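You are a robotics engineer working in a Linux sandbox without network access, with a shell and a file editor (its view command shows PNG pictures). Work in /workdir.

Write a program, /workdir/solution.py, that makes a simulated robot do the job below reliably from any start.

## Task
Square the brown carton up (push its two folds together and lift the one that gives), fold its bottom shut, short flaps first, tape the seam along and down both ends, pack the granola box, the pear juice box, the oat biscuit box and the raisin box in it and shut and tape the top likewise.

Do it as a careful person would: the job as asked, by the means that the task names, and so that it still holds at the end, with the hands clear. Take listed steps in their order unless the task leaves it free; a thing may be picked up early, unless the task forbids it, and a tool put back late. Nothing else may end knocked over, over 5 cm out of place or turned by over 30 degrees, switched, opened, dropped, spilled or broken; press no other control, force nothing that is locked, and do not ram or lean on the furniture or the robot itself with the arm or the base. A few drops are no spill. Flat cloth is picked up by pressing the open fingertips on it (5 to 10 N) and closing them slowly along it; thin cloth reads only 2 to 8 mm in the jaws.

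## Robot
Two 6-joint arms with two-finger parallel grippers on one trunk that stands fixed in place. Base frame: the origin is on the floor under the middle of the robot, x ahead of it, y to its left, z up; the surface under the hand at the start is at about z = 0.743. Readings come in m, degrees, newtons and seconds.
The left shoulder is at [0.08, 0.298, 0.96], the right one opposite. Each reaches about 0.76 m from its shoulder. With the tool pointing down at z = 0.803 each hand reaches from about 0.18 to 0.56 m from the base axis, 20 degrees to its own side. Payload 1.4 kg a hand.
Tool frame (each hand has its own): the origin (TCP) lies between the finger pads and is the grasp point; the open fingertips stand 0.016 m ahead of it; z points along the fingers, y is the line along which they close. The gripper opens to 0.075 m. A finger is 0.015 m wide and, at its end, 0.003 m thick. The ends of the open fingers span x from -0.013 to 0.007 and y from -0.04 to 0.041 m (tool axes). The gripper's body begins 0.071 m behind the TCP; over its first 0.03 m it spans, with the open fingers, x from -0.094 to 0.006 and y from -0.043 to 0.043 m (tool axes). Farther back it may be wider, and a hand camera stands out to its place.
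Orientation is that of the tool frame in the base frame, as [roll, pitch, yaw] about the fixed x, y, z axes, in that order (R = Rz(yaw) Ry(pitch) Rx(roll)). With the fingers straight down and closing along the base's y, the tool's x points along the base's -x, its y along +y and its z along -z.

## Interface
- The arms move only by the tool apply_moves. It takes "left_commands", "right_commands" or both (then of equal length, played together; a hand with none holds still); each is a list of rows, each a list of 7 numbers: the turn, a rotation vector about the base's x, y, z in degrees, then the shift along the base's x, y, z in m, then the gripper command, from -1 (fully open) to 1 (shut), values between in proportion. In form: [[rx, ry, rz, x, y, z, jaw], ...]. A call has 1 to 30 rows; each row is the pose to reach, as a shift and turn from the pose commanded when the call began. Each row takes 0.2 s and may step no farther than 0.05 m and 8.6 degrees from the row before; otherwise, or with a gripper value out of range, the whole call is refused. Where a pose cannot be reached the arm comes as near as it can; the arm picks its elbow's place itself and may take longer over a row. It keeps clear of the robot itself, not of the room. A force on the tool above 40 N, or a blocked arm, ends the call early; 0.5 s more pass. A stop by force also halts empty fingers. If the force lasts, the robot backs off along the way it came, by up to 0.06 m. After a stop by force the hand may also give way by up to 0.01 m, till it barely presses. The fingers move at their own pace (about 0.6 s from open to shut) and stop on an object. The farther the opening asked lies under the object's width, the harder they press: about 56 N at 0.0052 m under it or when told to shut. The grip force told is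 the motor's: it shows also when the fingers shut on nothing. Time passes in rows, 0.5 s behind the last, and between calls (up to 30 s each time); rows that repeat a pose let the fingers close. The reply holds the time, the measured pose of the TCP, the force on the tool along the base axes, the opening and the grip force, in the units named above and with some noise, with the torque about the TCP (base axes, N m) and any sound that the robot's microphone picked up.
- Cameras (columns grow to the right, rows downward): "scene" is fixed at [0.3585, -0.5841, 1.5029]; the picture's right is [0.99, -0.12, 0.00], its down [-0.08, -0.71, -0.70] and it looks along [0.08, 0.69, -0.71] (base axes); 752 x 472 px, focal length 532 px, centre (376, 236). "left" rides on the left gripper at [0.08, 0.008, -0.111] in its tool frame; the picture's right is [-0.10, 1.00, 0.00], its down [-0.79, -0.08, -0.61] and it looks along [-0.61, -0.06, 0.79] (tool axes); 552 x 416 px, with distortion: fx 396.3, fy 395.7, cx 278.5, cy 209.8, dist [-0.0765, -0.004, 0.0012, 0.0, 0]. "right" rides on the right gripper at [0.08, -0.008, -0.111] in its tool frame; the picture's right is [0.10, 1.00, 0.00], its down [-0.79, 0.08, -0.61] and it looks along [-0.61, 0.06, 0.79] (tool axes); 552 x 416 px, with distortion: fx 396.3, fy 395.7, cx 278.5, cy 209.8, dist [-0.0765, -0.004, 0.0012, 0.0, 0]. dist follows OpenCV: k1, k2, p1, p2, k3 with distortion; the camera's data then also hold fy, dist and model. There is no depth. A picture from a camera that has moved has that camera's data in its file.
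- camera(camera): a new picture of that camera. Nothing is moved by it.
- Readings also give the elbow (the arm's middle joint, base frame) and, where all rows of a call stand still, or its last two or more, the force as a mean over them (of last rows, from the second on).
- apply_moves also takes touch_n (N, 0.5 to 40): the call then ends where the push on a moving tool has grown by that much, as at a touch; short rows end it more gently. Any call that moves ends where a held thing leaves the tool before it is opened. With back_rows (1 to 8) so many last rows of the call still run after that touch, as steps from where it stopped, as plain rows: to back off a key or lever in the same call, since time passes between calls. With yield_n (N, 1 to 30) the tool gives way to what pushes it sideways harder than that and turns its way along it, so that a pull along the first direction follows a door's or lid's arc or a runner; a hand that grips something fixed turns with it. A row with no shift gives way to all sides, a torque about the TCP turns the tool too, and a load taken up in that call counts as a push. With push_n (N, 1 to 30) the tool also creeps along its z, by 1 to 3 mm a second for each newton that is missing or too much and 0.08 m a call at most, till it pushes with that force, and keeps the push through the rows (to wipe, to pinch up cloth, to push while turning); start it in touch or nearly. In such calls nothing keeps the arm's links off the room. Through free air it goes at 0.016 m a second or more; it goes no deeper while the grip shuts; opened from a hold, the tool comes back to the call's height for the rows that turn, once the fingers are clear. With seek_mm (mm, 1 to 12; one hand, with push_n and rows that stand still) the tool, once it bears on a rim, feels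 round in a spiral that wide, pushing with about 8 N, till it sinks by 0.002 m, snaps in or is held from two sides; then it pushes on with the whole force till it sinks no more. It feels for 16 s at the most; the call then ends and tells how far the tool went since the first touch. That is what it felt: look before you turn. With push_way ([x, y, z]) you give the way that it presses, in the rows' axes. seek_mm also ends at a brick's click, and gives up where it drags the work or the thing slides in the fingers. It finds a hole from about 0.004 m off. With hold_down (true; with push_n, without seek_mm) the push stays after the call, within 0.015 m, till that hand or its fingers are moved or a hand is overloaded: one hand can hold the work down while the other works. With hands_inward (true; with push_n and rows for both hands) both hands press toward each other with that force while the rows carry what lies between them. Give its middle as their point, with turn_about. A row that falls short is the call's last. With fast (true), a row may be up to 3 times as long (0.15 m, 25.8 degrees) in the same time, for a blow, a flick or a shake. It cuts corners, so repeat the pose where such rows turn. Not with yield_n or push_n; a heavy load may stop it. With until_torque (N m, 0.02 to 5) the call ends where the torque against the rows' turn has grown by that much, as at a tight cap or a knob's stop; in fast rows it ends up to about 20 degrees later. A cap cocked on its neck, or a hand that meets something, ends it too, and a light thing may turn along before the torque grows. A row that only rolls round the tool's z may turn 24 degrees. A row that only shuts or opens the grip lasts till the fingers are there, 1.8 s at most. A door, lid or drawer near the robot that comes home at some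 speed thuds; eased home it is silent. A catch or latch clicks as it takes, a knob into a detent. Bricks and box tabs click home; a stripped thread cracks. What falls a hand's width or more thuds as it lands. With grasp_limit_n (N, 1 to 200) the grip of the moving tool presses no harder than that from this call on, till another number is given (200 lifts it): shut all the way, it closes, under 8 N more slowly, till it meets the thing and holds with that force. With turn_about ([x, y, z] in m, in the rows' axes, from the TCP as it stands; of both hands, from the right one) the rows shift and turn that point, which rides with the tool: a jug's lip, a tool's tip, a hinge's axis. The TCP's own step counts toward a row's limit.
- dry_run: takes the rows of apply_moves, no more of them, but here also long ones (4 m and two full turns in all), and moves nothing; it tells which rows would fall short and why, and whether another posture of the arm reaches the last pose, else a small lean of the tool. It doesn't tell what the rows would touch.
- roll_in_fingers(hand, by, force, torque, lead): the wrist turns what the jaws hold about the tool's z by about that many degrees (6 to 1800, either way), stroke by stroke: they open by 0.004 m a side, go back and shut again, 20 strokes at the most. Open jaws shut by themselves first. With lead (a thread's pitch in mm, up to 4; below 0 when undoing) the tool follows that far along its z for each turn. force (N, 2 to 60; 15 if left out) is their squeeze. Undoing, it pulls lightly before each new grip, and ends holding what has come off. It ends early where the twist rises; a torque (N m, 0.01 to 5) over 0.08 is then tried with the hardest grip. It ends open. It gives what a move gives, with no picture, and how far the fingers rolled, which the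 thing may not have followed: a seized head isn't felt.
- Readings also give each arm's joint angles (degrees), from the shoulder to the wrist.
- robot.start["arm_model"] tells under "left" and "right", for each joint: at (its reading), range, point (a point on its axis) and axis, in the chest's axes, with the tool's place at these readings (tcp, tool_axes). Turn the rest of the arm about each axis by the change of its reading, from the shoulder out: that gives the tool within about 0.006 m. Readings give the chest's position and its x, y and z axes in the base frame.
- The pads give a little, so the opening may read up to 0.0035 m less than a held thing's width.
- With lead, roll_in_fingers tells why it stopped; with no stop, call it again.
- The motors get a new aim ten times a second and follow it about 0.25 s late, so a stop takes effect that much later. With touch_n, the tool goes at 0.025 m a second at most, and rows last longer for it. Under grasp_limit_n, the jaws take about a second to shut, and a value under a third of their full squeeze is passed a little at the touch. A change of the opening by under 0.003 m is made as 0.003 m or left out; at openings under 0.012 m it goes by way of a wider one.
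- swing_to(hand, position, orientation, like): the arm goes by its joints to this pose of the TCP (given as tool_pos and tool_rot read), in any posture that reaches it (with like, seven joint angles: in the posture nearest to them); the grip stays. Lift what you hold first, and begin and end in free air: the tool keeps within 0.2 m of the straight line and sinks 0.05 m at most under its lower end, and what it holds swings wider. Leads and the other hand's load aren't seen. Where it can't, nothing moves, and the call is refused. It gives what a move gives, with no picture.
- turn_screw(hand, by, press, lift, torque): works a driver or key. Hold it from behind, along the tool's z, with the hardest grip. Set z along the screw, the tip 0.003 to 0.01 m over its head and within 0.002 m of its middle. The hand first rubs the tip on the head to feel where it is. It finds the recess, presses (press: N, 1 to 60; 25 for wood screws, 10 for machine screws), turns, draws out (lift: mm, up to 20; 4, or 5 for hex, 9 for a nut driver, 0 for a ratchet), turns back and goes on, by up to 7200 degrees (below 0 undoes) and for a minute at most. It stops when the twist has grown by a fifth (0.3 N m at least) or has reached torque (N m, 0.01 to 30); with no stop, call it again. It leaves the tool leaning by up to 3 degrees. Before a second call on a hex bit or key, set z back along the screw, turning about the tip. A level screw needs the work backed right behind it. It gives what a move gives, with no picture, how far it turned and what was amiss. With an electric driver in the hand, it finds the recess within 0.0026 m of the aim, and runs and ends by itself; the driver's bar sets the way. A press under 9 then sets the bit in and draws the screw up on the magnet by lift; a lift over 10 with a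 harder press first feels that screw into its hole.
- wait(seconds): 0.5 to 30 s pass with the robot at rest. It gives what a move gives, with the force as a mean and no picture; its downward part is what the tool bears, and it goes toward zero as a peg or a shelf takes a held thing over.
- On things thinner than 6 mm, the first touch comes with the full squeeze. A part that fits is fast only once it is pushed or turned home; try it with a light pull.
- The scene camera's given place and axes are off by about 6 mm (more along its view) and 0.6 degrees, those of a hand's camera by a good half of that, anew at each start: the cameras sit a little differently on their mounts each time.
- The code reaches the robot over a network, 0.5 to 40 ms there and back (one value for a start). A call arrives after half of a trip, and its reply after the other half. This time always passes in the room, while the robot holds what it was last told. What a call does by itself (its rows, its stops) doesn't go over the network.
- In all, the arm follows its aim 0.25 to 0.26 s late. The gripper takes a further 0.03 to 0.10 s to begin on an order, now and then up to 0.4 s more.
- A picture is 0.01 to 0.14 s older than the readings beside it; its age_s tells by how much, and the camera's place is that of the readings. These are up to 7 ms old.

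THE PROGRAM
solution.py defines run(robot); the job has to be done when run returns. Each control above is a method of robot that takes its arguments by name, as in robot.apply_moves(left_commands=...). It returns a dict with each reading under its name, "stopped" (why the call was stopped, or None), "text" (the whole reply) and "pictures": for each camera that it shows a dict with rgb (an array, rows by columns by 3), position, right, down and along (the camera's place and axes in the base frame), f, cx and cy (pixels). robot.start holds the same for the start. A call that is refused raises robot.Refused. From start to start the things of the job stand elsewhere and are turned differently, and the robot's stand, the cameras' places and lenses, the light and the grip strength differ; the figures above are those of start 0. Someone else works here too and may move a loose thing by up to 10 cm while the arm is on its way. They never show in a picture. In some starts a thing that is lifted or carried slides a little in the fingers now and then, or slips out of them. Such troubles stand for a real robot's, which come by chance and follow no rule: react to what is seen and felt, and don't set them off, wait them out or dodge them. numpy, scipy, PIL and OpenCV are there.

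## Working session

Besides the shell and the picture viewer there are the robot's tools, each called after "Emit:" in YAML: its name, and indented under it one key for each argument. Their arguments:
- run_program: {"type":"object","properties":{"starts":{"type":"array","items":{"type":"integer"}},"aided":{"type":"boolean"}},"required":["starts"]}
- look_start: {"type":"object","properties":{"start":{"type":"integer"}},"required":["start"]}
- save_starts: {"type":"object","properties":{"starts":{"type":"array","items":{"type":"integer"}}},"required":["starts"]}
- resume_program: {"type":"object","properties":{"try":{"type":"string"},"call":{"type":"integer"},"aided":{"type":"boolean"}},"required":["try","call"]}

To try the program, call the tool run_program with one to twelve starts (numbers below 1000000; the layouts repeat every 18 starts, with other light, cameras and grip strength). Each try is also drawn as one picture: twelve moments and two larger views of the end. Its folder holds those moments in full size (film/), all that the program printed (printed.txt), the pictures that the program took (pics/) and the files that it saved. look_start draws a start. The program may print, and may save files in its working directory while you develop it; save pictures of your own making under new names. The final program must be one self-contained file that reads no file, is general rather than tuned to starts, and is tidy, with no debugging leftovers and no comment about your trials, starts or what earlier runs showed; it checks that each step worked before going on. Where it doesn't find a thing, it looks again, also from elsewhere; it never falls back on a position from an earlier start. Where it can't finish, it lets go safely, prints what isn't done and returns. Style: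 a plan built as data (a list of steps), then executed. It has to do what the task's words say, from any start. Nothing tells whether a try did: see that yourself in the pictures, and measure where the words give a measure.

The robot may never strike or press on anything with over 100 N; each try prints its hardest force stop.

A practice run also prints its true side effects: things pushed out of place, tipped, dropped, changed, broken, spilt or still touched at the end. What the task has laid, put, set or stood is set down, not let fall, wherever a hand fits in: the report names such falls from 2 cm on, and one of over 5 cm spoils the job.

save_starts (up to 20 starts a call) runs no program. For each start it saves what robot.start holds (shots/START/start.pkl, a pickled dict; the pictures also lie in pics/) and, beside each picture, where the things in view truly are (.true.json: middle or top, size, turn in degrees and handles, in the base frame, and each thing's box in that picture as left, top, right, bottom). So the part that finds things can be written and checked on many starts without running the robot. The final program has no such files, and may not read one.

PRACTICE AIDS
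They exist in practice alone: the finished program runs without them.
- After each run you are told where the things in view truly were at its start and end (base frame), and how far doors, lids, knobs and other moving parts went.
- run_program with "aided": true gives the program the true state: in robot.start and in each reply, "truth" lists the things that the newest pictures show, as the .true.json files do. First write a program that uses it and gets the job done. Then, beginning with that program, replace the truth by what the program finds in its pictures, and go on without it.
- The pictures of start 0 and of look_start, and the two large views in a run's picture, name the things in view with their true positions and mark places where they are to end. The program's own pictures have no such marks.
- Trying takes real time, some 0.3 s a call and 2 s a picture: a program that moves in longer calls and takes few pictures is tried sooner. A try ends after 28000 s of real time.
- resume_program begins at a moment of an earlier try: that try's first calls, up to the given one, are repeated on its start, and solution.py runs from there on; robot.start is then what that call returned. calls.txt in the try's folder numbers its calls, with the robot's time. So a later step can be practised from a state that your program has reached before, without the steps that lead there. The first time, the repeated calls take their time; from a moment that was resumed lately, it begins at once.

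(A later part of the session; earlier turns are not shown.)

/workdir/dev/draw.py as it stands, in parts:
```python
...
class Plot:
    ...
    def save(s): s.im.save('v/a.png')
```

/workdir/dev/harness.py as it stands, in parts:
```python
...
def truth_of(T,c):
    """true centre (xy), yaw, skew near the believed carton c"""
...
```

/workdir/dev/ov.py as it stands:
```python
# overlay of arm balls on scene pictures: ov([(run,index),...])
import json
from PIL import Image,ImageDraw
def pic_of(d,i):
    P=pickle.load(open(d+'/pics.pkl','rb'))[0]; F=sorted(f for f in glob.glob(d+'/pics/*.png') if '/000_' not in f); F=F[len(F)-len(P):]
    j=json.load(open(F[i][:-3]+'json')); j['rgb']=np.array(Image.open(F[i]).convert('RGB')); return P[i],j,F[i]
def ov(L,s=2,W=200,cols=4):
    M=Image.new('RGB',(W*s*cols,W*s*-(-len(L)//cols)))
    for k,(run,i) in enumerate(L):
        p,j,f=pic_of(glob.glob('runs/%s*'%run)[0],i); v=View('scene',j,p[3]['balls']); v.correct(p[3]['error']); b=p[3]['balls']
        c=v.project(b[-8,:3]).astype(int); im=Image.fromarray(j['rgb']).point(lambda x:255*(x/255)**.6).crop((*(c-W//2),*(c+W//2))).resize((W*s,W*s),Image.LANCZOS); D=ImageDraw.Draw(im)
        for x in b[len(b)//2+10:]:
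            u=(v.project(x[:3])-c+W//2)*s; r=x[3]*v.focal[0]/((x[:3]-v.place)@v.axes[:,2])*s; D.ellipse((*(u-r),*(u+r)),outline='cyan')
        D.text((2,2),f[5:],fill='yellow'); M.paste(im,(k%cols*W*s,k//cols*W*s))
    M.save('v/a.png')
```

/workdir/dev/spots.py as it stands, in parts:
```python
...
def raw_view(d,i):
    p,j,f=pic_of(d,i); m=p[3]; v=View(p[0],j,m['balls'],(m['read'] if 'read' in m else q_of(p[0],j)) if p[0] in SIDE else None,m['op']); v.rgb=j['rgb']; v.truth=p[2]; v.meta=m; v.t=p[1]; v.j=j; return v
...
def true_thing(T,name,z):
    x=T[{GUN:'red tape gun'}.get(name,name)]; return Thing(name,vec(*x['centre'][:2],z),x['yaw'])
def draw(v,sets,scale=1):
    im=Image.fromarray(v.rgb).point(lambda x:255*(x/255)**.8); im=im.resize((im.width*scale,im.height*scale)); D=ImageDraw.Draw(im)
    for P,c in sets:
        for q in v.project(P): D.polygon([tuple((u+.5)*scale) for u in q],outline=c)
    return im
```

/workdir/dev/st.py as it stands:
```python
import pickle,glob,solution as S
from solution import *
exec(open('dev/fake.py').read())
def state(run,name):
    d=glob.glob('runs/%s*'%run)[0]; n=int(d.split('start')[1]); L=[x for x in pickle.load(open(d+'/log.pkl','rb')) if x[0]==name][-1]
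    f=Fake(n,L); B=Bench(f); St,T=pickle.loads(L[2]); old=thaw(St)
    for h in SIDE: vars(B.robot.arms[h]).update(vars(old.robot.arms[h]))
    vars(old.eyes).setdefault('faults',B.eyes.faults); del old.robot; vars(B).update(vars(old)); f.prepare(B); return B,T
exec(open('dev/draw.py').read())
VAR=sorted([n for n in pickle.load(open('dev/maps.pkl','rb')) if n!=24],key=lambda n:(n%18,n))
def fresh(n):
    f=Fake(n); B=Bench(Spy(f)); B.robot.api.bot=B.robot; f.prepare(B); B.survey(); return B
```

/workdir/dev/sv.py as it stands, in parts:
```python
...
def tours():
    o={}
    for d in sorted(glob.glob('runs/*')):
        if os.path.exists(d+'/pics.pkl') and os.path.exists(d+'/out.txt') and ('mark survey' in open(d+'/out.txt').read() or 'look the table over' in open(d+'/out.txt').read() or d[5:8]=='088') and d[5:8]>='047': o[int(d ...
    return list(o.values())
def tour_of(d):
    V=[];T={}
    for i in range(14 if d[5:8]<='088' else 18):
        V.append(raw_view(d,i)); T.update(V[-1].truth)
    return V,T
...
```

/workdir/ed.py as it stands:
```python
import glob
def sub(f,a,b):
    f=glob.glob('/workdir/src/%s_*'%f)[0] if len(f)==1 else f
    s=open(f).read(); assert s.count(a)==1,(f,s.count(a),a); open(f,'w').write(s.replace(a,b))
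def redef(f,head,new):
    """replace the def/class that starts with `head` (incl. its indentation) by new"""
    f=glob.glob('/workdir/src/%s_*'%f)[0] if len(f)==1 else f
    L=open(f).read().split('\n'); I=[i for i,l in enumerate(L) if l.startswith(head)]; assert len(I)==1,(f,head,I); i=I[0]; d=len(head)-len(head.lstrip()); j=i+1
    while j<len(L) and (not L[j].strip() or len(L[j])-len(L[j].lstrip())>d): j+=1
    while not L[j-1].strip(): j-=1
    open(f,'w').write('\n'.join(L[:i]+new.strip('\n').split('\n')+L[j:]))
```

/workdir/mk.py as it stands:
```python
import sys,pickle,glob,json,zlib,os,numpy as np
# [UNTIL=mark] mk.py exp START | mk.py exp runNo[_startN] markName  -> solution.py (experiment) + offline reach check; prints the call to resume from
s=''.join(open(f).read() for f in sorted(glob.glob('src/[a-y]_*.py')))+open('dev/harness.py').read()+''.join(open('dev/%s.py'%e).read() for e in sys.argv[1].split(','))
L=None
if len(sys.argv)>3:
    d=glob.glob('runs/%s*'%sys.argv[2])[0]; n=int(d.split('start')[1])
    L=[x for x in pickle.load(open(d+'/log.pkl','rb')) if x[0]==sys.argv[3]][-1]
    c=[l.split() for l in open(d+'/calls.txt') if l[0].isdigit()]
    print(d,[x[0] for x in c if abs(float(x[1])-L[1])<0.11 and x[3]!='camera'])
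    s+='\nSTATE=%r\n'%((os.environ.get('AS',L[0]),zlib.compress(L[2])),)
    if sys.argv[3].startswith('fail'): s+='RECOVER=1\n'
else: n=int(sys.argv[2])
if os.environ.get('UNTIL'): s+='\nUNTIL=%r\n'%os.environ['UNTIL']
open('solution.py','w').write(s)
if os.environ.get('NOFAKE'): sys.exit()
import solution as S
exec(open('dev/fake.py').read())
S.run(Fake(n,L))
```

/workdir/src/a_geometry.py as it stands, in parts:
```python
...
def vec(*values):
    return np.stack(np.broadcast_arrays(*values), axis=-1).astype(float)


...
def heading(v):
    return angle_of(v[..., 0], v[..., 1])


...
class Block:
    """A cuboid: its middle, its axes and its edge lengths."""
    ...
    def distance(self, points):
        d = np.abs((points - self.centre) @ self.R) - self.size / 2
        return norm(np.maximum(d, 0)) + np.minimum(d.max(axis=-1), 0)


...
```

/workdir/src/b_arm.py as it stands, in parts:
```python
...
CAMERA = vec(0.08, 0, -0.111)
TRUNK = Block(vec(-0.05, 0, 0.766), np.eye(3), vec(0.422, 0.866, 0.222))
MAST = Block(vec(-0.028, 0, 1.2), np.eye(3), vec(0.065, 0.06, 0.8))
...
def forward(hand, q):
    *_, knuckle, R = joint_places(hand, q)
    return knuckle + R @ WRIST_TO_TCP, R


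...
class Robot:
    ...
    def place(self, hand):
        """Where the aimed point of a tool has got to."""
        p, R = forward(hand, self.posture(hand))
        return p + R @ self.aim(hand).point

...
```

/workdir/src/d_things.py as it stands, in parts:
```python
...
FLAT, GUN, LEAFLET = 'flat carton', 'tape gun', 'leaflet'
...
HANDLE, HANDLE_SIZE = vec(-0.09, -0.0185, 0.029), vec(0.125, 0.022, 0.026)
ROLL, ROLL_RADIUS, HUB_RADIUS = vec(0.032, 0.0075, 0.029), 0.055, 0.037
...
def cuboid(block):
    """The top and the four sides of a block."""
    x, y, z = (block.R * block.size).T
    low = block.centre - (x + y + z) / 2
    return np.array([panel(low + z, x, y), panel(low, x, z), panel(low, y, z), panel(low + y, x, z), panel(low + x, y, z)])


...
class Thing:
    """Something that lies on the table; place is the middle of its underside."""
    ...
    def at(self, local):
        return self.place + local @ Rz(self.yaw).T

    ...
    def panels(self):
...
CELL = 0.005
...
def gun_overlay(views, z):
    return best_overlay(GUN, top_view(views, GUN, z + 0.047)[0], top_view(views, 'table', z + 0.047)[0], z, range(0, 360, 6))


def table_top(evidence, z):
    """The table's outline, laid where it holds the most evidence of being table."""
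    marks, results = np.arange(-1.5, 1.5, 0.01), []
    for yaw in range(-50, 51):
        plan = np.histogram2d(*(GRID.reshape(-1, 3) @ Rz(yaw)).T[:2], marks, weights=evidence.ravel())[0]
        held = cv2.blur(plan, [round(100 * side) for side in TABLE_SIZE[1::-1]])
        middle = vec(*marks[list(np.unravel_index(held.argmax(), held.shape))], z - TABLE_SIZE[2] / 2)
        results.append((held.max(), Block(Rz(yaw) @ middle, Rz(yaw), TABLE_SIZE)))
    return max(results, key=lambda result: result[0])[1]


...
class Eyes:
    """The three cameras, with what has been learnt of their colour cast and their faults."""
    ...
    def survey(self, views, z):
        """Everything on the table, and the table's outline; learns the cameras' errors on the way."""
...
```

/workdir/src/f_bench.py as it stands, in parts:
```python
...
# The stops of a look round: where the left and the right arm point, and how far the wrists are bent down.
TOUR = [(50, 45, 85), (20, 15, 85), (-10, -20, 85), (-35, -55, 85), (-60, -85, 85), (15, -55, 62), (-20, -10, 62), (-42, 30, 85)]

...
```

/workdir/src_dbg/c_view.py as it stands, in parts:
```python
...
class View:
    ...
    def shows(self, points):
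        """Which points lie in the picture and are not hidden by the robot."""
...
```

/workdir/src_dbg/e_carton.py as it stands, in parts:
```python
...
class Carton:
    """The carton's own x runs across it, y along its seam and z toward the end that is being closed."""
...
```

```bash
cd /workdir && cat src/g_shift.py src/l_boxes.py; grep -n "def square_up" -A32 src/h_square.py
```

```text
# ---------------------------------------------------------------- moving the carton between two fingertips

ENOUGH = 0.02       # room to spare beyond which one posture is as good as another
HOLDABLE = 0.005    # the least room with which the fingertips hold the carton well


def slips(aims):
    """Which fingertips would meet the card with their narrow side, which does not grip."""
    return np.abs(aims.R[..., 0] @ unit(aims.force)) > 0.2


def side_of(carton, bearing, aside):
    """Where a fingertip meets the side of the carton that faces a bearing, and which way it pushes."""
    height = 0.0 if carton.flat else carton.centre[2] - carton.place[2] + 0.02 * abs(cos(carton.tip))
    spot = Rz(bearing) @ vec(1, aside, 0) * (carton if carton.flat else replace(carton, skew=0.0)).half_extent()
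    return carton.place + Rz(carton.yaw) @ spot + height * UP, -direction(carton.yaw + bearing)


def two_tip_hold(bench, path, bearing, aside=0.0):
    """The best way for both hands to hold the carton along a path, the left one on the side facing a bearing."""
    robot, stages, least = bench.robot, [{} for _ in path], 1.0
    swivel, dip, roll, share = combinations(range(-90, 91, 15), (25, 40, 55, 70, 85), (0, 180), (0, 0.5, 1))
    for hand, facing in (('left', bearing), ('right', bearing + 180)):
        tests = []
        for carton, stage in zip(path, stages):
            spot, inward = side_of(carton, facing, aside * SIDE[hand])
            R = slant(path[0].yaw + facing + 180 + swivel + share * (carton.yaw - path[0].yaw), dip)
            other = robot.arms['left'].joints(stage['left'])[0] if stage else None
            tests.append((Aim(spot, R @ Rz(heading(inward @ R) + 90 + roll), inward), bench.surroundings() + carton.blocks(), other))
        ends = [(aims.shifted(-0.03 * aims.force), *rest) for aims, *rest in (tests[0], tests[-1])]
        spare = robot.comfort(hand, tests + ends, 0.0)
        # A tip that leans into its push rises as the wrist gives, and would slip over a flat carton.
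        awkward = np.abs(cos(swivel) * sin(2 * dip)) / 100 if path[0].flat else np.abs(dip - 45) / 30000
        best = np.argmax(np.minimum(spare, ENOUGH) - awkward - np.abs(swivel) / 30000)
        least = min(least, spare[best], bench.from_edge(ends[0][0].p) if path[0].flat else 1.0)
        for stage, (aims, *_) in zip(stages, tests):
            stage[hand] = aims[best]
    return least, stages


def miss_between(carton, goal):
    return norm((carton.place - goal.place) * LEVEL) + 0.003 * abs(carton.yaw - goal.yaw)


def plan_shift(bench, goal):
    """The path that brings the carton nearest to the goal in one hold, and the hands' aims along it."""
    start, things = bench.carton, bench.surroundings()[1:]
    spots = [replace(goal, place=goal.place + vec(x, y, 0)) for x, y in ((0, 0), (-0.06, 0), (-0.1, 0.06))]
    paths = [[start.toward(spot, shift * min(1, k * haste), turn * k ** haste) for k in np.linspace(0, 1, 5)]
             for spot in spots for shift, turn, haste in zip(*combinations((1, 0.5), (1, 0.65, 0.35, 0), (1, 2)))]
    options, asides = [], (0, 0.65, -0.65) if start.flat else (0,)
    bearings = (90, 0, 180) if start.flat or start.tip != -90 else (90,)
    for path in sorted(paths, key=lambda path: miss_between(path[-1], goal)):
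        gaps = [distance_to(things, carton.outline() + 0.01 * UP).min() for carton in path]
        if (min(gaps) < min(0.008, gaps[0] - 0.003) or bench.from_edge(path[-1].place) < 0.06
                or miss_between(path[-1], goal) > 0.9 * miss_between(start, goal)):
            continue
        for aside, bearing in itertools.product(asides, bearings):
            options.append((*two_tip_hold(bench, path, bearing, aside), path))
            if options[-1][0] > (3 if start.flat else 1) * HOLDABLE:
                return options[-1][1:]
    if not options or max(option[0] for option in options) < 0:
        raise Cramped('there is no way to slide the carton')
    return max(options, key=lambda option: option[0])[1:]


def each(stage, change):
    return {hand: change(aim) for hand, aim in stage.items()}


def land_on_table(bench, stage):
    """Bring shut fingertips down on the table; gives how far above their aims they come to rest."""
    robot = bench.robot
    robot.travel(bench.obstacles(), 0.0, **each(stage, lambda aim: aim.shifted(0.07 * UP)))
    robot.move(step=0.012, rest=0, **each(stage, lambda aim: aim.shifted(0.035 * UP)))
    robot.move(step=0.004, rest=2, **each(stage, lambda aim: aim.shifted(-0.008 * UP)))
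    return {hand: (robot.place(hand) - aim.p) * UP for hand, aim in stage.items()}


def shift_carton(bench, goal):
    """Slide and turn the carton on the table, as far toward the goal as one hold allows."""
    robot, carton = bench.robot, bench.carton
    stages, path = plan_shift(bench, replace(carton, place=goal.place, yaw=goal.yaw))
    beside = each(stages[0], lambda aim: aim.shifted(-0.028 * aim.force))
    if carton.flat:
        rise = land_on_table(bench, beside)
        stages = [{hand: aim.shifted(rise[hand], aim.force) for hand, aim in stage.items()} for stage in stages]
    else:
        robot.travel(bench.obstacles(), 0.0, **beside)
    squeeze, press = (7, 3 * UP) if carton.flat else (3.5 + 2.5 * carton.based + len(bench.packed), ZERO)
    held = [each(stage, lambda aim: replace(aim, force=squeeze * aim.force - press)) for stage in stages]
    robot.follow([each(held[0], lambda aim: replace(aim, force=share * aim.force)) for share in np.linspace(0, 1, 8)], step=0.005)
    off, inward = {hand: robot.place(hand) - held[0][hand].p for hand in SIDE}, stages[0]['left'].force
    shoved = sum(off.values()) / 2 @ inward * inward
    ends = {hand: held[-1][hand].p + Rz(path[-1].yaw - carton.yaw) @ (off[hand] - shoved) for hand in SIDE}
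    bench.carton = path[-1]
    robot.follow(held[1:], step=0.014)
    for _ in range(3):
        lag = {hand: (ends[hand] - robot.place(hand)) * LEVEL for hand in SIDE}
        if not 0.004 < max(map(norm, lag.values())) < 0.07:
            break
        robot.move(step=0.008, **{hand: robot.aim(hand).shifted(lag[hand], robot.aim(hand).force) for hand in SIDE})
    robot.move(step=0.012, **each(stages[-1], lambda aim: aim.shifted(-0.03 * aim.force)))
    robot.move(rest=0, **each(stages[-1], lambda aim: aim.shifted(0.03 * (UP - aim.force))))
    bench.look()


# ---------------------------------------------------------------- moving the boxes on the table

BOX_LEAN, BOX_OFFSET = combinations((0, 10, 20, 25, 30, 35, 40, 45), (-0.015, 0, 0.015))


def box_grasps(box):
    """Grasps across a box's width, the fingers leaning toward its x."""
    return Grasp(vec(BOX_OFFSET, 0, max(box.size[2] - 0.008, 0.021)), Ry(180 - BOX_LEAN))


def both_ways(box):
    return [box, replace(box, yaw=box.yaw + 180)]


def ease_of_grasps(bench, box):
    return ease_of(bench, 'left', box, box_grasps(box))


def free_spots(bench, box, x, y, yaw):
    """How far a box would stay from all other things and from the table's edge at each of many poses."""
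    along, across = combinations(np.linspace(-0.5, 0.5, 5), (-0.5, 0, 0.5))
    points = vec(x, y, bench.z + 0.01)[:, None] + turned(Rz(yaw)[..., None, :, :], vec(along, across, 0) * box.size)
    others = bench.surroundings(box.name)[1:] + [bench.carton.footprint()]
    return np.minimum(distance_to(others, points), 3 * bench.from_edge(points)).min(axis=-1)


def drag_aim(bench, hand, thing, shift):
    """The merit of the best way for shut fingertips to slide a thing by a shift, and their aim; 0 where there is none."""
    dip, roll, swivel = combinations((30, 35, 40, 50, 60, 80, 100, 120), (-90, -70, 0, 70, 90), (-20, 0, 20))
    outward = unit((thing.place - ARM_BASE[hand]) * LEVEL)
    spots = thing.size * (UP + np.clip((dip[:, None] - 80) / 200, -0.1, 0.2) * outward @ Rz(thing.yaw))
    aims = Aim(thing.at(ROLL + 0.027 * UP) - 0.02 * outward if thing.name == GUN else thing.at(spots),
               slant(heading(outward) + swivel, dip, roll), -UP)
    obstacles = bench.obstacles(thing.name)
    stages = [(aims.shifted(by), obstacles) for by in (0.04 * UP, -0.012 * unit(shift), shift / 2, shift)]
    spare = bench.robot.comfort(hand, stages, 0.0) - slips(aims)
    merit = (spare > 0.004) * (1 + np.minimum(spare, ENOUGH) - (np.abs(dip - 80) + np.abs(swivel)) / 10000)
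    return merit.max(), aims[merit.argmax()]


def drags_for(bench, box):
    """Ways to slide a box with fingertips on its top, as (goal, hand, aim); first those that leave it easiest to grasp."""
    options = []
    for length, azimuth in zip(*combinations((0.04, 0.08, 0.12, 0.16, 0.2, 0.25), range(0, 360, 20))):
        shift = length * direction(azimuth)
        x, y, _ = (box.place + np.linspace(0, 1, 8)[:, None] * shift).T
        gaps = free_spots(bench, box, x, y, box.yaw)
        if gaps.min() < min(0.01, gaps[0] - 0.002) or gaps[-1] < 0.01:
            continue
        goal = replace(box, place=box.place + shift)
        ease = min(max(ease_of_grasps(bench, way).max() for way in both_ways(goal)), ENOUGH)
        for hand in SIDE:
            merit, aim = drag_aim(bench, hand, box, shift)
            if merit:
                options.append((merit + ease - length / 100, goal, hand, aim))
    return [option[1:] for option in sorted(options, key=lambda option: -option[0])]


def drag(bench, goal, hand, aim, press=5):
    """Slide a thing to a goal with shut fingertips that press on its top at an aim.

    The strokes are short and begin behind that place, so that fingertips which slip neither tip it over nor drop off it.
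    Fingers that lean into the stroke wedge themselves down, so they are pressed less.
    """
    robot, name, origin = bench.robot, goal.name, bench.things[goal.name]
    look_at(bench, hand, name)
    thing = still_there(bench, origin)
    robot.travel(bench.obstacles(), 0.0, **{hand: aim.shifted(thing.place - origin.place + 0.04 * UP)})
    robot.settle(hand)
    for _ in range(2 + int(norm(goal.place - origin.place) / 0.02)):
        stroke = (goal.place - thing.place) * min(1, 0.03 / norm(goal.place - thing.place))
        start = aim.shifted(thing.place - origin.place - 0.4 * stroke)
        robot.move(step=0.015, rest=0, **{hand: start.shifted(0.018 * UP)})
        force = press * np.interp(aim.R[:, 2] @ unit(stroke), (0, 0.5), (1, 0.4)) * (unit(stroke) / 3 - UP)
        robot.move(step=0.004, rest=0, **{hand: [start.shifted(ZERO, -share * UP) for share in (0, 0.7, 1.4)]})
        robot.move(step=0.006, **{hand: [start.shifted(share * stroke - 0.002 * UP, force) for share in (0.25, 1)]})
        robot.move(step=0.015, **{hand: start.shifted(stroke + 0.035 * UP)})
        bench.things[name] = replace(thing, place=thing.place + stroke)
        bench.spot(name, [bench.view(hand), bench.view('scene')])
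        astray, thing = norm(bench.things[name].place - thing.place - stroke / 2) > 0.03, bench.things[name]
        if astray or norm(goal.place - thing.place) < 0.009:
            break
    look_at(bench, hand, name)


def carry_for(bench, box, suits):
    """How the left hand can carry a box to a place that suits, as (the box, grasp, goal); None where it cannot."""
    ease = [ease_of_grasps(bench, way) for way in both_ways(box)]
    x, y, aside = combinations(np.arange(0.2, 0.72, 0.025), np.arange(-0.15, 0.7, 0.02), range(-60, 91, 30))
    reach = vec(x, y, 0) - ARM_BASE['left'] * LEVEL
    gaps = free_spots(bench, box, x, y, heading(reach) + aside)
    merit = (3 * np.minimum(gaps, 0.04) + np.minimum(y, 0.27) - np.maximum(np.abs(norm(reach) - 0.42), 0.08)
             - np.abs(aside) / 2000 - 0.1 * norm(vec(x, y, bench.z) - box.place))
    for i in [i for i in np.argsort(-merit) if gaps[i] > 0.02][:400 if np.max(ease) > 0.004 else 0]:
        goal = replace(box, place=vec(x[i], y[i], bench.z), yaw=heading(reach[i]) + aside[i])
        spare = np.minimum(ease, ease_of_grasps(bench, goal) - 0.005)
        if spare.max() > 0.004 and suits(goal):
            way, best = np.unravel_index(np.argmax(np.minimum(spare, ENOUGH) - np.abs(BOX_OFFSET) / 5 - BOX_LEAN / 30000), spare.shape)
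            return both_ways(box)[way], box_grasps(box)[best], goal
    return None


def move_box(bench, name, suits):
    """Bring a box to where suits(box) holds, if possible within easy reach of the left hand; tells whether it is there."""
    for _ in range(4):
        box = bench.things[name]
        if carry := carry_for(bench, box, suits):
            bench.things[name], grasp, goal = carry
            pick_up(bench, 'left', name, grasp)
            put_down(bench, 'left', grasp, goal)
            return True
        drags = drags_for(bench, box)
        within_grasp = max(ease_of_grasps(bench, way).max() for way in both_ways(box)) > 0.004
        chosen = next(itertools.chain((way for way in drags[:6] if suits(way[0]) or carry_for(bench, way[0], suits)),
                                      (way for way in drags[6:] if suits(way[0])), () if within_grasp else drags), None)
        if chosen is None:
            return False
        drag(bench, *chosen)
        if suits(bench.things[name]):
            return True
    return False
93:def square_up(bench):
94-    if bench.carton.flat:
95-        bring_carton(bench, (0.45, -0.2, 0), room_to_square)
96-    if bench.carton.skew < -OUT_OF_SQUARE:
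97-        flat = flattened(bench.carton)
98-        raise_walls(bench, flat)
99-        set_creases(bench, flat)
100-        guesses = [replace(bench.carton.moved(slid * flat.R[:, 1]), skew=skew)
101-                   for slid in (0, 0.1) for skew in (0.0, -15.0, -35.0, -55.0)]
102-        bench.look((0.02, 6, 6, 2), guesses + [flat])
103-    if bench.carton.skew < -OUT_OF_SQUARE:
104-        raise Failed('the carton springs back')
105-
106-
107-def pinch_flap(bench, hand, before, pinch):
108-    robot = bench.robot
109-    robot.travel(bench.obstacles(), 0.05, **{OTHER[hand]: bench.resting(OTHER[hand]), hand: before})
110-    robot.settle(hand)
111-    robot.move(step=0.015, **{hand: pinch})
112-    robot.grip(**{hand: 0.0})
113-    if not 0.001 < robot.opening(hand) < 0.01:
114-        robot.grip(**{hand: 0.05})
115-        raise Failed('the flap is not between the fingers')
116-
117-
118-def on_far_flap(carton, hand, pitch, out=0.0):
119-    """A hand's aim for pinching the far long flap; its fingers are pitched as if the carton were."""
120-    side = SIDE[hand]
121-    return Aim(carton.at(WIDTH / 2, -0.06 * side, HEIGHT / 2 + FLAP - 0.022 + out),
122-               Rz(carton.yaw) @ Ry(pitch) @ Rx(30 * side) @ Rz(90 * side), point=ZERO)
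123-
124-
125-def raising(hand, lying, standing):
```

```bash
cd /workdir && cat > dev/t.py <<'E'
exec(open('dev/spots.py').read())
W=Image.new('RGB',(552*3,416))
for k,d in enumerate(('runs/122_start226','runs/134_start2011','runs/134_start3073')):
    v=raw_view(d,10); print(v.camera); W.paste(Image.fromarray(v.rgb),(552*k,0))
W.save('v/a.png')
for q in ((-85,-8,103,85,0,0),(-100,-8,115,85,0,0),(-100,0,112,88,0,0),(-100,5,105,88,0,0)):
    p,R=forward('right',vec(*q)); c=p+R@CAMERA; print(q,p,c,R@vec(-.61,0,.79))
E
python3 -c "exec(open('dev/t.py').read())"; grep -n "GRID" src/*.py | cut -c1-150; sed -n 1,75p src/j_handle.py
```

```text
right
right
right
(-85, -8, 103, 85, 0, 0) [ 0.076 -0.488  1.019] [ 0.069 -0.408  1.13 ] [ 0.053 -0.608 -0.79 ]
(-100, -8, 115, 85, 0, 0) [ 0.035 -0.44   0.981] [ 0.045 -0.386  1.106] [-0.075 -0.426 -0.9  ]
(-100, 0, 112, 88, 0, 0) [ 0.035 -0.444  0.977] [ 0.041 -0.407  1.109] [-0.053 -0.298 -0.951]
(-100, 5, 105, 88, 0, 0) [ 0.029 -0.475  0.98 ] [ 0.036 -0.434  1.111] [-0.058 -0.331 -0.94 ]
src/d_things.py:97:GRID = np.stack(np.meshgrid(np.arange(-0.1, 1.15, CELL), np.arange(-1.0, 0.9, CELL), 0.0, indexing='ij'), axis=-1)[:, :, 0]
src/d_things.py:102:    cells = GRID + z * UP
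src/d_things.py:103:    votes, count = np.zeros((2, *GRID.shape[:2]), np.float32)
src/d_things.py:114:    local = GRID[:2 * half + 1, :2 * half + 1] - GRID[half, half]
src/d_things.py:122:        results.append((score.max(), Thing(name, GRID.reshape(-1, 3)[score.argmax()] + z * UP, yaw)))
src/d_things.py:134:        plan = np.histogram2d(*(GRID.reshape(-1, 3) @ Rz(yaw)).T[:2], marks, weights=evidence.ravel())[0]
src/d_things.py:193:        cells = GRID[80:170:2, 100:260:2].reshape(-1, 3) + z * UP
src/d_things.py:279:        known = np.any([thing.covers(GRID, 0.0 if thing.name == FLAT else 0.03) for thing in things], axis=0)
src/d_things.py:281:        strange = np.float32((1 - bare) * (seen > 0) * ~known * (table.distance(GRID + table.centre * UP) < -0.015))


# ---------------------------------------------------------------- picking things up and putting them down

@dataclass
class Grasp:
    """The tool's pose in the frame of the thing that it holds."""
    p: np.ndarray
    R: np.ndarray

    def __getitem__(self, index):
        return Grasp(self.p[index], self.R[index])

    def on(self, place, yaw):
        return Aim(place + turned(Rz(yaw), self.p), Rz(yaw) @ self.R, point=ZERO)

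    def in_tool(self, point):
        return (point - self.p) @ self.R


def jaws_for(thing):
    """How wide the jaws read on a thing, how far they open for it and how hard they may press."""
    if thing.name == GUN:
        return HANDLE_SIZE[1], 0.06, 200
    return thing.size[1] - 0.003, FULL_OPENING, 12


def load_of(thing, grasp):
    """A held thing's weight, its centre of mass and the balls that cover it, in the tool frame."""
    if thing.name == GUN:
        balls = [(ROLL, 0.06, 0.015), (ROLLER + vec(-0.016, 0.01, 0), 0.034, 0.04),
                 (HANDLE - 0.04 * EX, 0.025, 0.02), (HANDLE + 0.01 * EX, 0.025, 0.02)]
        weight, middle = 3.5, vec(0.02, 0, ROLL[2])
    else:
        weight, middle, radius = 0.8, thing.size / 2 * UP, thing.size.min() / 2
        corners = vec(*combinations((-1, 0, 1), (-1, 1), (-1, 1))) * (thing.size / 2 - radius)
        balls = [(middle + corner, radius + 0.002, 0.025) for corner in np.unique(corners, axis=0)]
    return weight, grasp.in_tool(middle), [(*grasp.in_tool(centre), radius, leeway) for centre, radius, leeway in balls]


def lifted(aim):
    return aim.shifted(0.055 * UP - 0.01 * aim.R[..., 2])


def ease_of(bench, hand, thing, grasp):
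    """The room to spare for taking a thing with a grasp, or for putting it down."""
    aim, obstacles = grasp.on(thing.place, thing.yaw), bench.obstacles(thing.name)
    return bench.robot.comfort(hand, [(aim, obstacles), (lifted(aim), obstacles)], jaws_for(thing)[1])


def hover_over(bench, hand, aim):
    """A pose near a grasp from which the hand's camera looks down on what is to be grasped."""
    rise, back, lean = combinations((0.07, 0.1, 0.13, 0.17, 0.21), np.arange(12) * 0.03, range(-30, 51, 10))
    aims = Aim(aim.p + rise[:, None] * UP + back[:, None] * unit(aim.R[:, 0] * LEVEL), aim.R @ Ry(lean), point=ZERO)
    sight = unit(aim.p - aims.p - aims.R @ CAMERA)
    poor = norm(sight - aims.R @ vec(-0.5, 0, 0.866)) + np.maximum(sight[:, 2] + 0.75, 0)
    spare = bench.robot.comfort(hand, [(aims, bench.obstacles())], FULL_OPENING)
    merit = np.minimum(spare, ENOUGH) + 10 * np.minimum(spare, 0.008)
    return aims[np.argmax(merit - 0.03 * poor - 0.05 * np.abs(rise - 0.1) - 0.02 * back)]


def look_at(bench, hand, name, aim=None):
    """Find a thing from close by; where it is not in sight, search for it."""
    place, opening = bench.things[name].place, jaws_for(bench.things[name])[1]
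    aim = aim or Aim(place + 0.03 * UP, slant(heading(place - ARM_BASE[hand]), 60))
    poses = {OTHER[hand]: bench.resting(OTHER[hand]), hand: hover_over(bench, hand, aim)}
    bench.robot.travel(bench.obstacles(), opening, **poses)
    if not bench.spot(name, [bench.view(hand), bench.view('scene')]):
        if not bench.search(name):
            raise Failed(f'the {name} is not found')
        bench.robot.travel(bench.obstacles(), opening, **poses)


def still_there(bench, thing):
    """Make sure that a thing which a hand is about to touch was last seen where the plan has it."""
```

View /workdir/v/a.png

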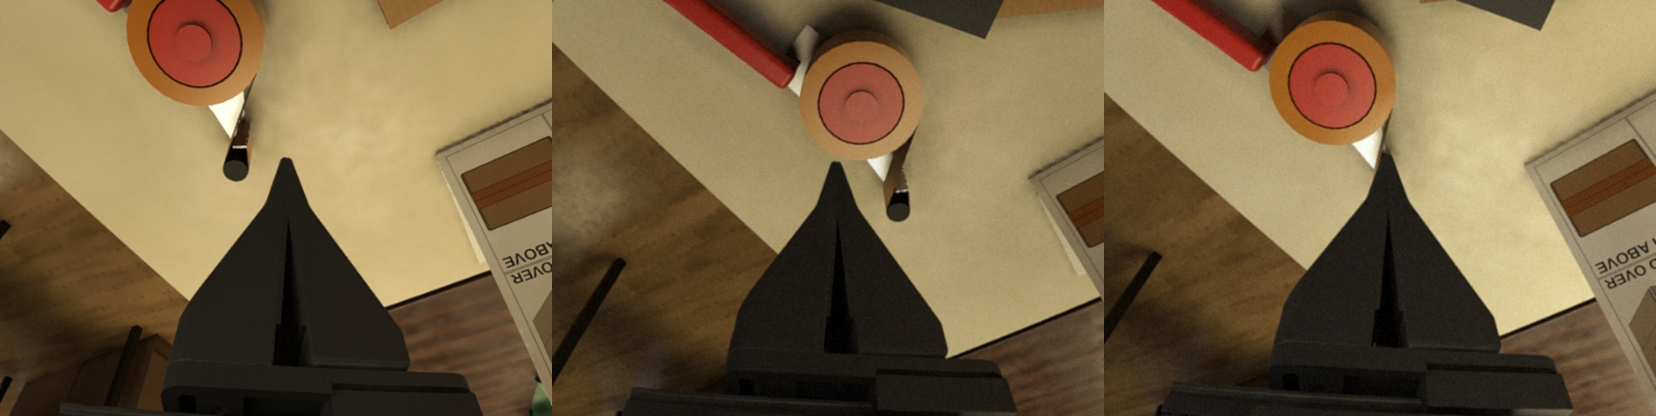

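```bash
cd /workdir && sed -n 1,82p src/c_view.py; cat > dev/t.py <<'E'
LIB=1
exec(open('dev/sv.py').read())
for d in ('runs/122_start226','runs/134_start2011','runs/134_start3073'):
    V,T=tour_of(d); th,tab=Eyes().survey(V,.74); z=th[FLAT].place[2]; print(d,gun_overlay(V,z),heading(tab.R[:,0]))
    g=true_thing(T,GUN,z); print([(i,v.camera,bool(v.shows(g.at(ROLL))),bool(v.shows(g.at(HANDLE)))) for i,v in enumerate(V) if v.shows(g.at(ROLL))])
E
python3 -c "exec(open('dev/t.py').read())"
```

```text
# ---------------------------------------------------------------- pictures

# Outlines of the two fingers in the left hand's picture, shut and fully open.
FINGERS_SHUT = np.array([[(283, 160), (268, 205), (190, 315), (185, 350), (292, 350)],
                         [(283, 160), (298, 205), (378, 315), (392, 350), (288, 350)]])
FINGERS_OPEN = np.array([[(175, 180), (148, 215), (40, 325), (25, 350), (182, 350)],
                         [(387, 160), (420, 200), (530, 290), (552, 350), (405, 350)]])
TO_TONES = np.array([[0.35, 0.45, 0.2], [1, -1, 0], [0, 1, -1]], np.float32)


class View:
    """A picture with its camera. Its tones are logarithms: brightness, red over green, green over blue."""

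    def __init__(self, camera, picture, balls, read=None, opening=0.0):
        self.camera, self.balls, self.read = camera, balls, read
        self.given = vec(*picture['position']), unit(np.array([picture[k] for k in ('right', 'down', 'along')], float)).T
        self.place, self.axes = self.given
        self.focal = vec(picture['f'], picture.get('fy', picture['f']))
        self.middle = vec(picture['cx'], picture['cy']) - 0.5
        self.k1, self.k2 = picture.get('dist', (0, 0))[:2]
        smooth = cv2.GaussianBlur(np.asarray(picture['rgb'], np.float32), (0, 0), 0.8)
        self.tones = np.log(smooth + 10) @ TO_TONES.T
        self.free = np.ones(smooth.shape[:2], np.uint8)
        if camera in SIDE:
            self.free[342:] = 0
            for finger in FINGERS_SHUT + (FINGERS_OPEN - FINGERS_SHUT) * opening / FULL_OPENING:
                outline = np.int32([(278 + (u - 278) * SIDE[camera], v) for u, v in finger])
                cv2.fillPoly(self.free, [outline], 0)
                cv2.polylines(self.free, [outline], True, 0, 26)

    def pose(self, error):
        """The camera's place and axes with an error (turn, shift; in its own axes) taken into account."""
        pivot = vec(0, -0.005, 0.137) * (self.camera in SIDE)
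        axes = self.axes @ from_rotvec(error[:3])
        return self.place + self.axes @ (pivot + error[3:]) - axes @ pivot, axes

    def correct(self, error):
        self.place, self.axes = self.pose(error)

    def error_from(self, faults):
        """The error of the given pose that comes of the camera's mount (six values) and its arm's offsets (six more)."""
        if self.camera not in SIDE:
            return faults[:6]
        p, R = forward(self.camera, np.array([self.read, really(self.camera, self.read, faults[6:])]))
        return faults[:6] + (np.array([to_rotvec(R[1] @ R[0].T), p[1] - p[0]]) @ self.given[1]).ravel()

    def ignore(self, panels):
        for outline in np.int32(np.clip(self.project(panels), -9999, 9999)):
            cv2.fillPoly(self.free, [outline], 0)

    def project(self, points, error=None):
        place, axes = (self.place, self.axes) if error is None else self.pose(error)
        local = (points - place) @ axes
        xy = local[..., :2] / np.maximum(local[..., 2:], 0.01)
        r = np.minimum(np.sum(xy ** 2, axis=-1, keepdims=True), 2.5)
        return self.middle + self.focal * xy * (1 + self.k1 * r + self.k2 * r * r)

    def at_height(self, pixels, z):
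        """Where the rays through pixels meet a level plane."""
        xy = seen = (pixels - self.middle) / self.focal
        for _ in range(4):
            r = np.sum(xy ** 2, axis=-1, keepdims=True)
            xy = seen / (1 + self.k1 * r + self.k2 * r * r)
        rays = xy @ self.axes[:, :2].T + self.axes[:, 2]
        return self.place + rays * (z - self.place[2]) / np.minimum(rays[..., 2:], -0.02)

    def shows(self, points):
        """Which points lie in the picture and are not hidden by the robot."""
        flat = points.reshape(-1, 3)
        u, v = np.rint(np.clip(self.project(flat), -9, 9999)).astype(int).T
        rows, columns = self.free.shape
        shown = (u > 2) & (v > 2) & (u < columns - 3) & (v < rows - 3)
        shown[shown] = self.free[v[shown], u[shown]]
        rays, centres = flat[shown] - self.place, self.balls[:, :3] - self.place
        length = np.linalg.norm(rays, axis=1, keepdims=True)
        along = rays / length @ centres.T
        hit = np.sum(centres ** 2, axis=1) - along ** 2 < (self.balls[:, 3] + 0.012) ** 2
        shown[shown] = ~np.any(hit & (along > 0) & (along < length), axis=1)
        return shown.reshape(points.shape[:-1])


runs/122_start226 (np.float32(0.5939314), Thing(name='tape gun', place=array([ 0.02 , -0.54 ,  0.752]), yaw=102, stance=(0, 1, 2), tumbled=False)) -48.00000000000001
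[(10, 'right', True, False)]
runs/134_start2011 (np.float32(0.4305015), Thing(name='tape gun', place=array([ 0.075, -0.515,  0.747]), yaw=336, stance=(0, 1, 2), tumbled=False)) -37.0
[(2, 'scene', True, True), (8, 'right', True, False), (10, 'right', True, True), (11, 'scene', True, True)]
runs/134_start3073 (np.float32(0.28430003), Thing(name='tape gun', place=array([ 0.07 , -0.47 ,  0.741]), yaw=324, stance=(0, 1, 2), tumbled=False)) -36.0
[(2, 'scene', True, True), (8, 'right', True, False), (10, 'right', True, True), (11, 'scene', True, True)]
```

```bash
cd /workdir && cat > dev/t.py <<'E'
exec(open('dev/spots.py').read())
W=Image.new('RGB',(1504,472))
for k,d in enumerate(('runs/122_start226','runs/134_start24')):
    v=raw_view(d,2); W.paste(draw(v,[(cuboid(Block(vec(.05,0,.84),np.eye(3),vec(.2,.84,.052))),'red')]).resize((752,472)),(752*k,0))
W.save('v/a.png')
E
python3 -c "exec(open('dev/t.py').read())"
```

```text
(no output)
```

View /workdir/v/a.png

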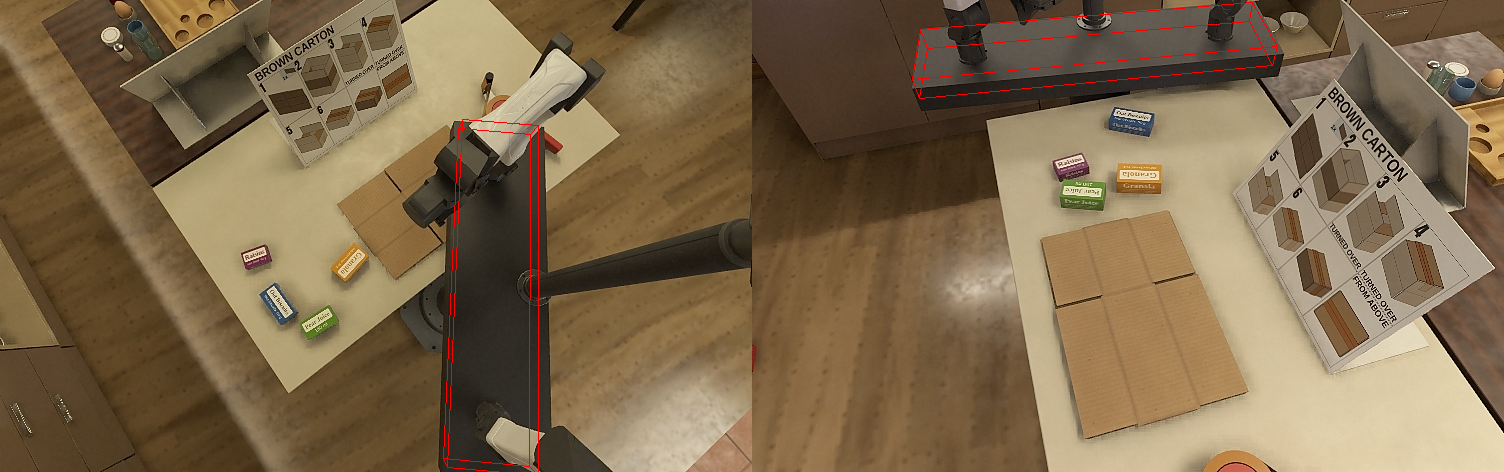

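```bash
cd /workdir && cat > dev/t.py <<'E'
exec(open('ed.py').read())
sub('b',"TRUNK = Block(vec(-0.05, 0, 0.766), np.eye(3), vec(0.422, 0.866, 0.222))","TRUNK = Block(vec(0.045, 0, 0.766), np.eye(3), vec(0.232, 0.866, 0.222))")
sub('c',"""        shown[shown] = ~np.any(hit & (along > 0) & (along < length), axis=1)
""","""        past_trunk = self.place + rays * np.clip((0.85 - self.place[2]) / np.minimum(rays[:, 2:], -0.001), 0, 1)
        shown[shown] = ~np.any(hit & (along > 0) & (along < length), axis=1) & (TRUNK.distance(past_trunk) > 0)
""")
sub('d',"np.arange(-0.1, 1.15, CELL)","np.arange(-0.25, 1.2, CELL)")
sub('d',"GRID[80:170:2, 100:260:2]","GRID[110:200:2, 100:260:2]")
sub('d',"for yaw in range(-50, 51):","for yaw in range(-65, 115):")
sub('f',"""TOUR = [(50, 45, 85), (20, 15, 85), (-10, -20, 85), (-35, -55, 85), (-60, -85, 85), (15, -55, 62), (-20, -10, 62), (-42, 30, 85)]""",
"""TOUR = [(50, 45, 85), (20, 15, 85), (-10, -20, 85), (-35, -55, 85), (-60, -85, 85), (35, -120, 86),
        (15, -55, 62), (-20, -10, 62), (-42, 30, 85)]""")
E
python3 -c "exec(open('dev/t.py').read())" && NOFAKE=1 python3 mk.py p 14 && cp dev/maps.pkl dev/maps_122.pkl && sed -i "s/for i in range(14 if d\[5:8\]<='088' else 18):/for i in range(14 if d[5:8]<='088' else 18 if d[5:8]<='134' else 21):/; s/^    return list(o.values())/    return [d for d in o.values() if d!='runs\/122_start11' and len(glob.glob(d+'\/pics\/????_*'))==0]/" dev/sv.py && sed -n '/^def pic_of/,/^def /p' dev/ov.py; timeout 570 python3 dev/sv.py 122_226 134_2011 134_3073 134_24 134_209 134_1144 134_2050
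```

```text
def pic_of(d,i):
    P=pickle.load(open(d+'/pics.pkl','rb'))[0]; F=sorted(f for f in glob.glob(d+'/pics/*.png') if '/000_' not in f); F=F[len(F)-len(P):]
    j=json.load(open(F[i][:-3]+'json')); j['rgb']=np.array(Image.open(F[i]).convert('RGB')); return P[i],j,F[i]
def ov(L,s=2,W=200,cols=4):
122_start226 gran -1,0,-0 | pear -1,1,1 | oat  -1,2,1 | rais -1,2,0 | tape 2,-1,-0 | leaf -0,1,1 | flat [-2.  0.  3.] 1 table [0.7 1.2] -48
134_start2011 gran 0,0,-0 | pear 3,1,-1 | oat  0,-2,-1 | rais 2,1,0 | tape -1,4,0 | leaf -1,0,-1 | flat [-3. -0. -1.] -0 table [0.7 1.2] -37
134_start3073 gran -7,-14,-3 | pear -5,-26,-1 | oat  -10,-20,-2 | rais -4,-17,-2 | tape 41,52,-4 | leaf -11,3,1 | flat [34.  6. -9.] -175 table [0.7 1.2] -42multiprocessing.pool.RemoteTraceback: 
"""
Traceback (most recent call last):
  File "/workdir/dev/sv.py", line 22, in one
    c=Carton(f.place,wrap(f.yaw+90)); k=truth_of(T,c); o.append('flat %s %.0f'%(((c.centre-k['p'])*1000).round(),wrap(f.yaw-T['brown carton']['yaw'])))
                                                                                           ~^^^^^
KeyError: 'p'
"""

The above exception was the direct cause of the following exception:

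Traceback (most recent call last):
  File "/workdir/dev/sv.py", line 27, in <module>
    for i,(d,s,th,tab) in enumerate(p.imap(one,D)):
                          ~~~~~~~~~^^^^^^^^^^^^^^^
KeyError: 'p'
```

View /workdir/v/a.png

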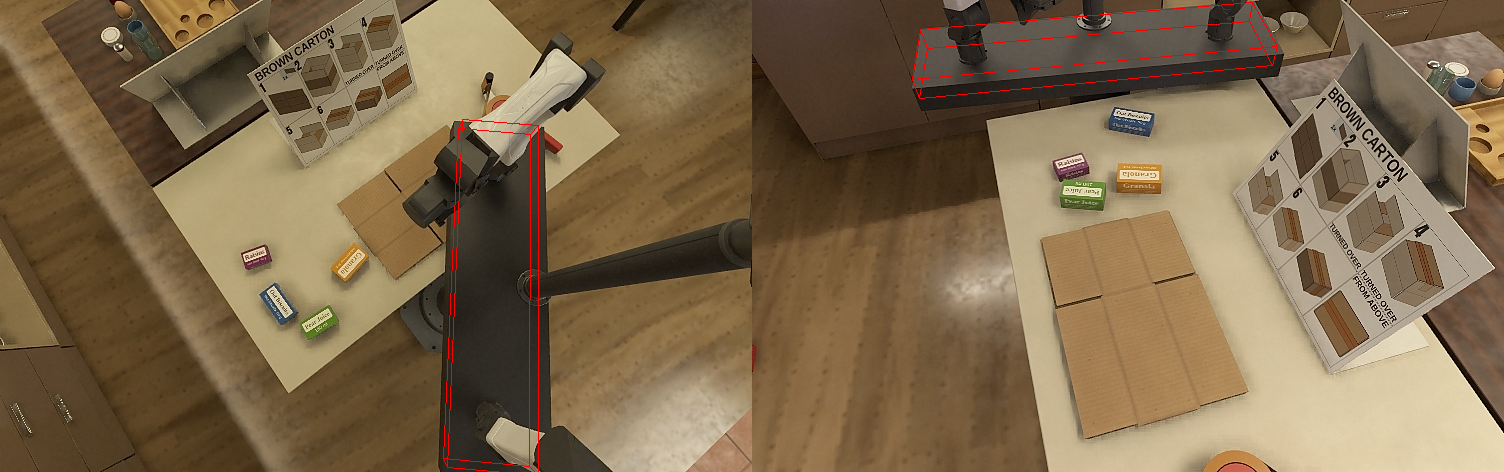

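```bash
cd /workdir && sed -i "s/((c.centre-k\['p'\])\*1000).round()/((c.centre-k.get('p',c.centre))*1000).round()/" dev/sv.py && cat > dev/t.py <<'E'
LIB=1
exec(open('dev/sv.py').read())
d='runs/134_start3073'
V,T=tour_of(d); E=Eyes()
_bo=S.best_overlay
def bo(*a):
    r=_bo(*a); print('overlay',r); return r
S.best_overlay=bo
_ft=Eyes.fit_things
def ft(s,v,th,*a):
    r=_ft(s,v,th,*a)
    if th[-1].name==FLAT: print('  fit',len(th),th[-1].place,th[-1].yaw,'->',r[0][-1].place,r[0][-1].yaw,r[1].support,r[1].evidence)
    return r
Eyes.fit_things=ft
th,tab=E.survey(V,.74)
c=Carton(th[FLAT].place,-65); print(truth_of(T,c))
tf=Thing(FLAT,vec(*truth_of(T,c)['p'][:2],.748),-155)
I=[i for i,v in enumerate(V) if v.shows(tf.at(vec(-.1,0,0)))]; print(I)
W=Image.new('RGB',(552*3,416*2))
for k,i in enumerate(I[:6]): W.paste(draw(V[i],[(th[FLAT].panels(),'red'),(tf.panels(),'cyan')]).resize((552,416)),(552*(k%3),416*(k//3)))
W.save('v/a.png')
E
python3 -c "exec(open('dev/t.py').read())"
```

```text
overlay (np.float32(0.68352234), Thing(name='flat carton', place=array([ 0.255, -0.27 ,  0.74 ]), yaw=-112, stance=(0, 1, 2), tumbled=False))
  fit 1 [ 0.255 -0.27   0.74 ] -112 -> [ 0.261 -0.267  0.739] -108.85564731103865 0.12090833485625958 36.87704213115917
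  fit 1 [ 0.255 -0.27   0.74 ] 68 -> [ 0.253 -0.277  0.739] 69.14988302847651 0.11495744453875058 32.07312702631141
  fit 5 [ 0.261 -0.267  0.739] -108.85564731103865 -> [ 0.276 -0.267  0.739] -104.56772580711223 0.43862929192484323 308.3563922231648
overlay (np.float32(0.7230874), Thing(name='flat carton', place=array([ 0.24 , -0.265,  0.74 ]), yaw=-132, stance=(0, 1, 2), tumbled=False))
  fit 1 [ 0.24  -0.265  0.74 ] -132 -> [ 0.264 -0.269  0.74 ] -129.89210616975774 0.11695580337691681 36.25629904684421
  fit 1 [ 0.24  -0.265  0.74 ] 48 -> [ 0.238 -0.262  0.74 ] 39.49131928420242 0.164168841851795 42.6838988814667
  fit 5 [ 0.238 -0.262  0.74 ] 39.49131928420242 -> [ 0.251 -0.237  0.741] 30.153200453767344 0.5290323378149514 348.632310620053
overlay (np.float32(0.72862446), Thing(name='tape gun', place=array([ 0.045, -0.475,  0.741]), yaw=330, stance=(0, 1, 2), tumbled=False))
overlay (np.float32(0.6752683), Thing(name='leaflet', place=array([ 0.485, -0.445,  0.741]), yaw=np.float64(-132.0), stance=(0, 1, 2), tumbled=False))
{'p': array([ 0.216, -0.243,  0.755]), 'wall': 2.0, 'yaw': np.float64(-64.46256560936368)}
[1, 2, 4, 6, 7, 11, 16, 17]
```

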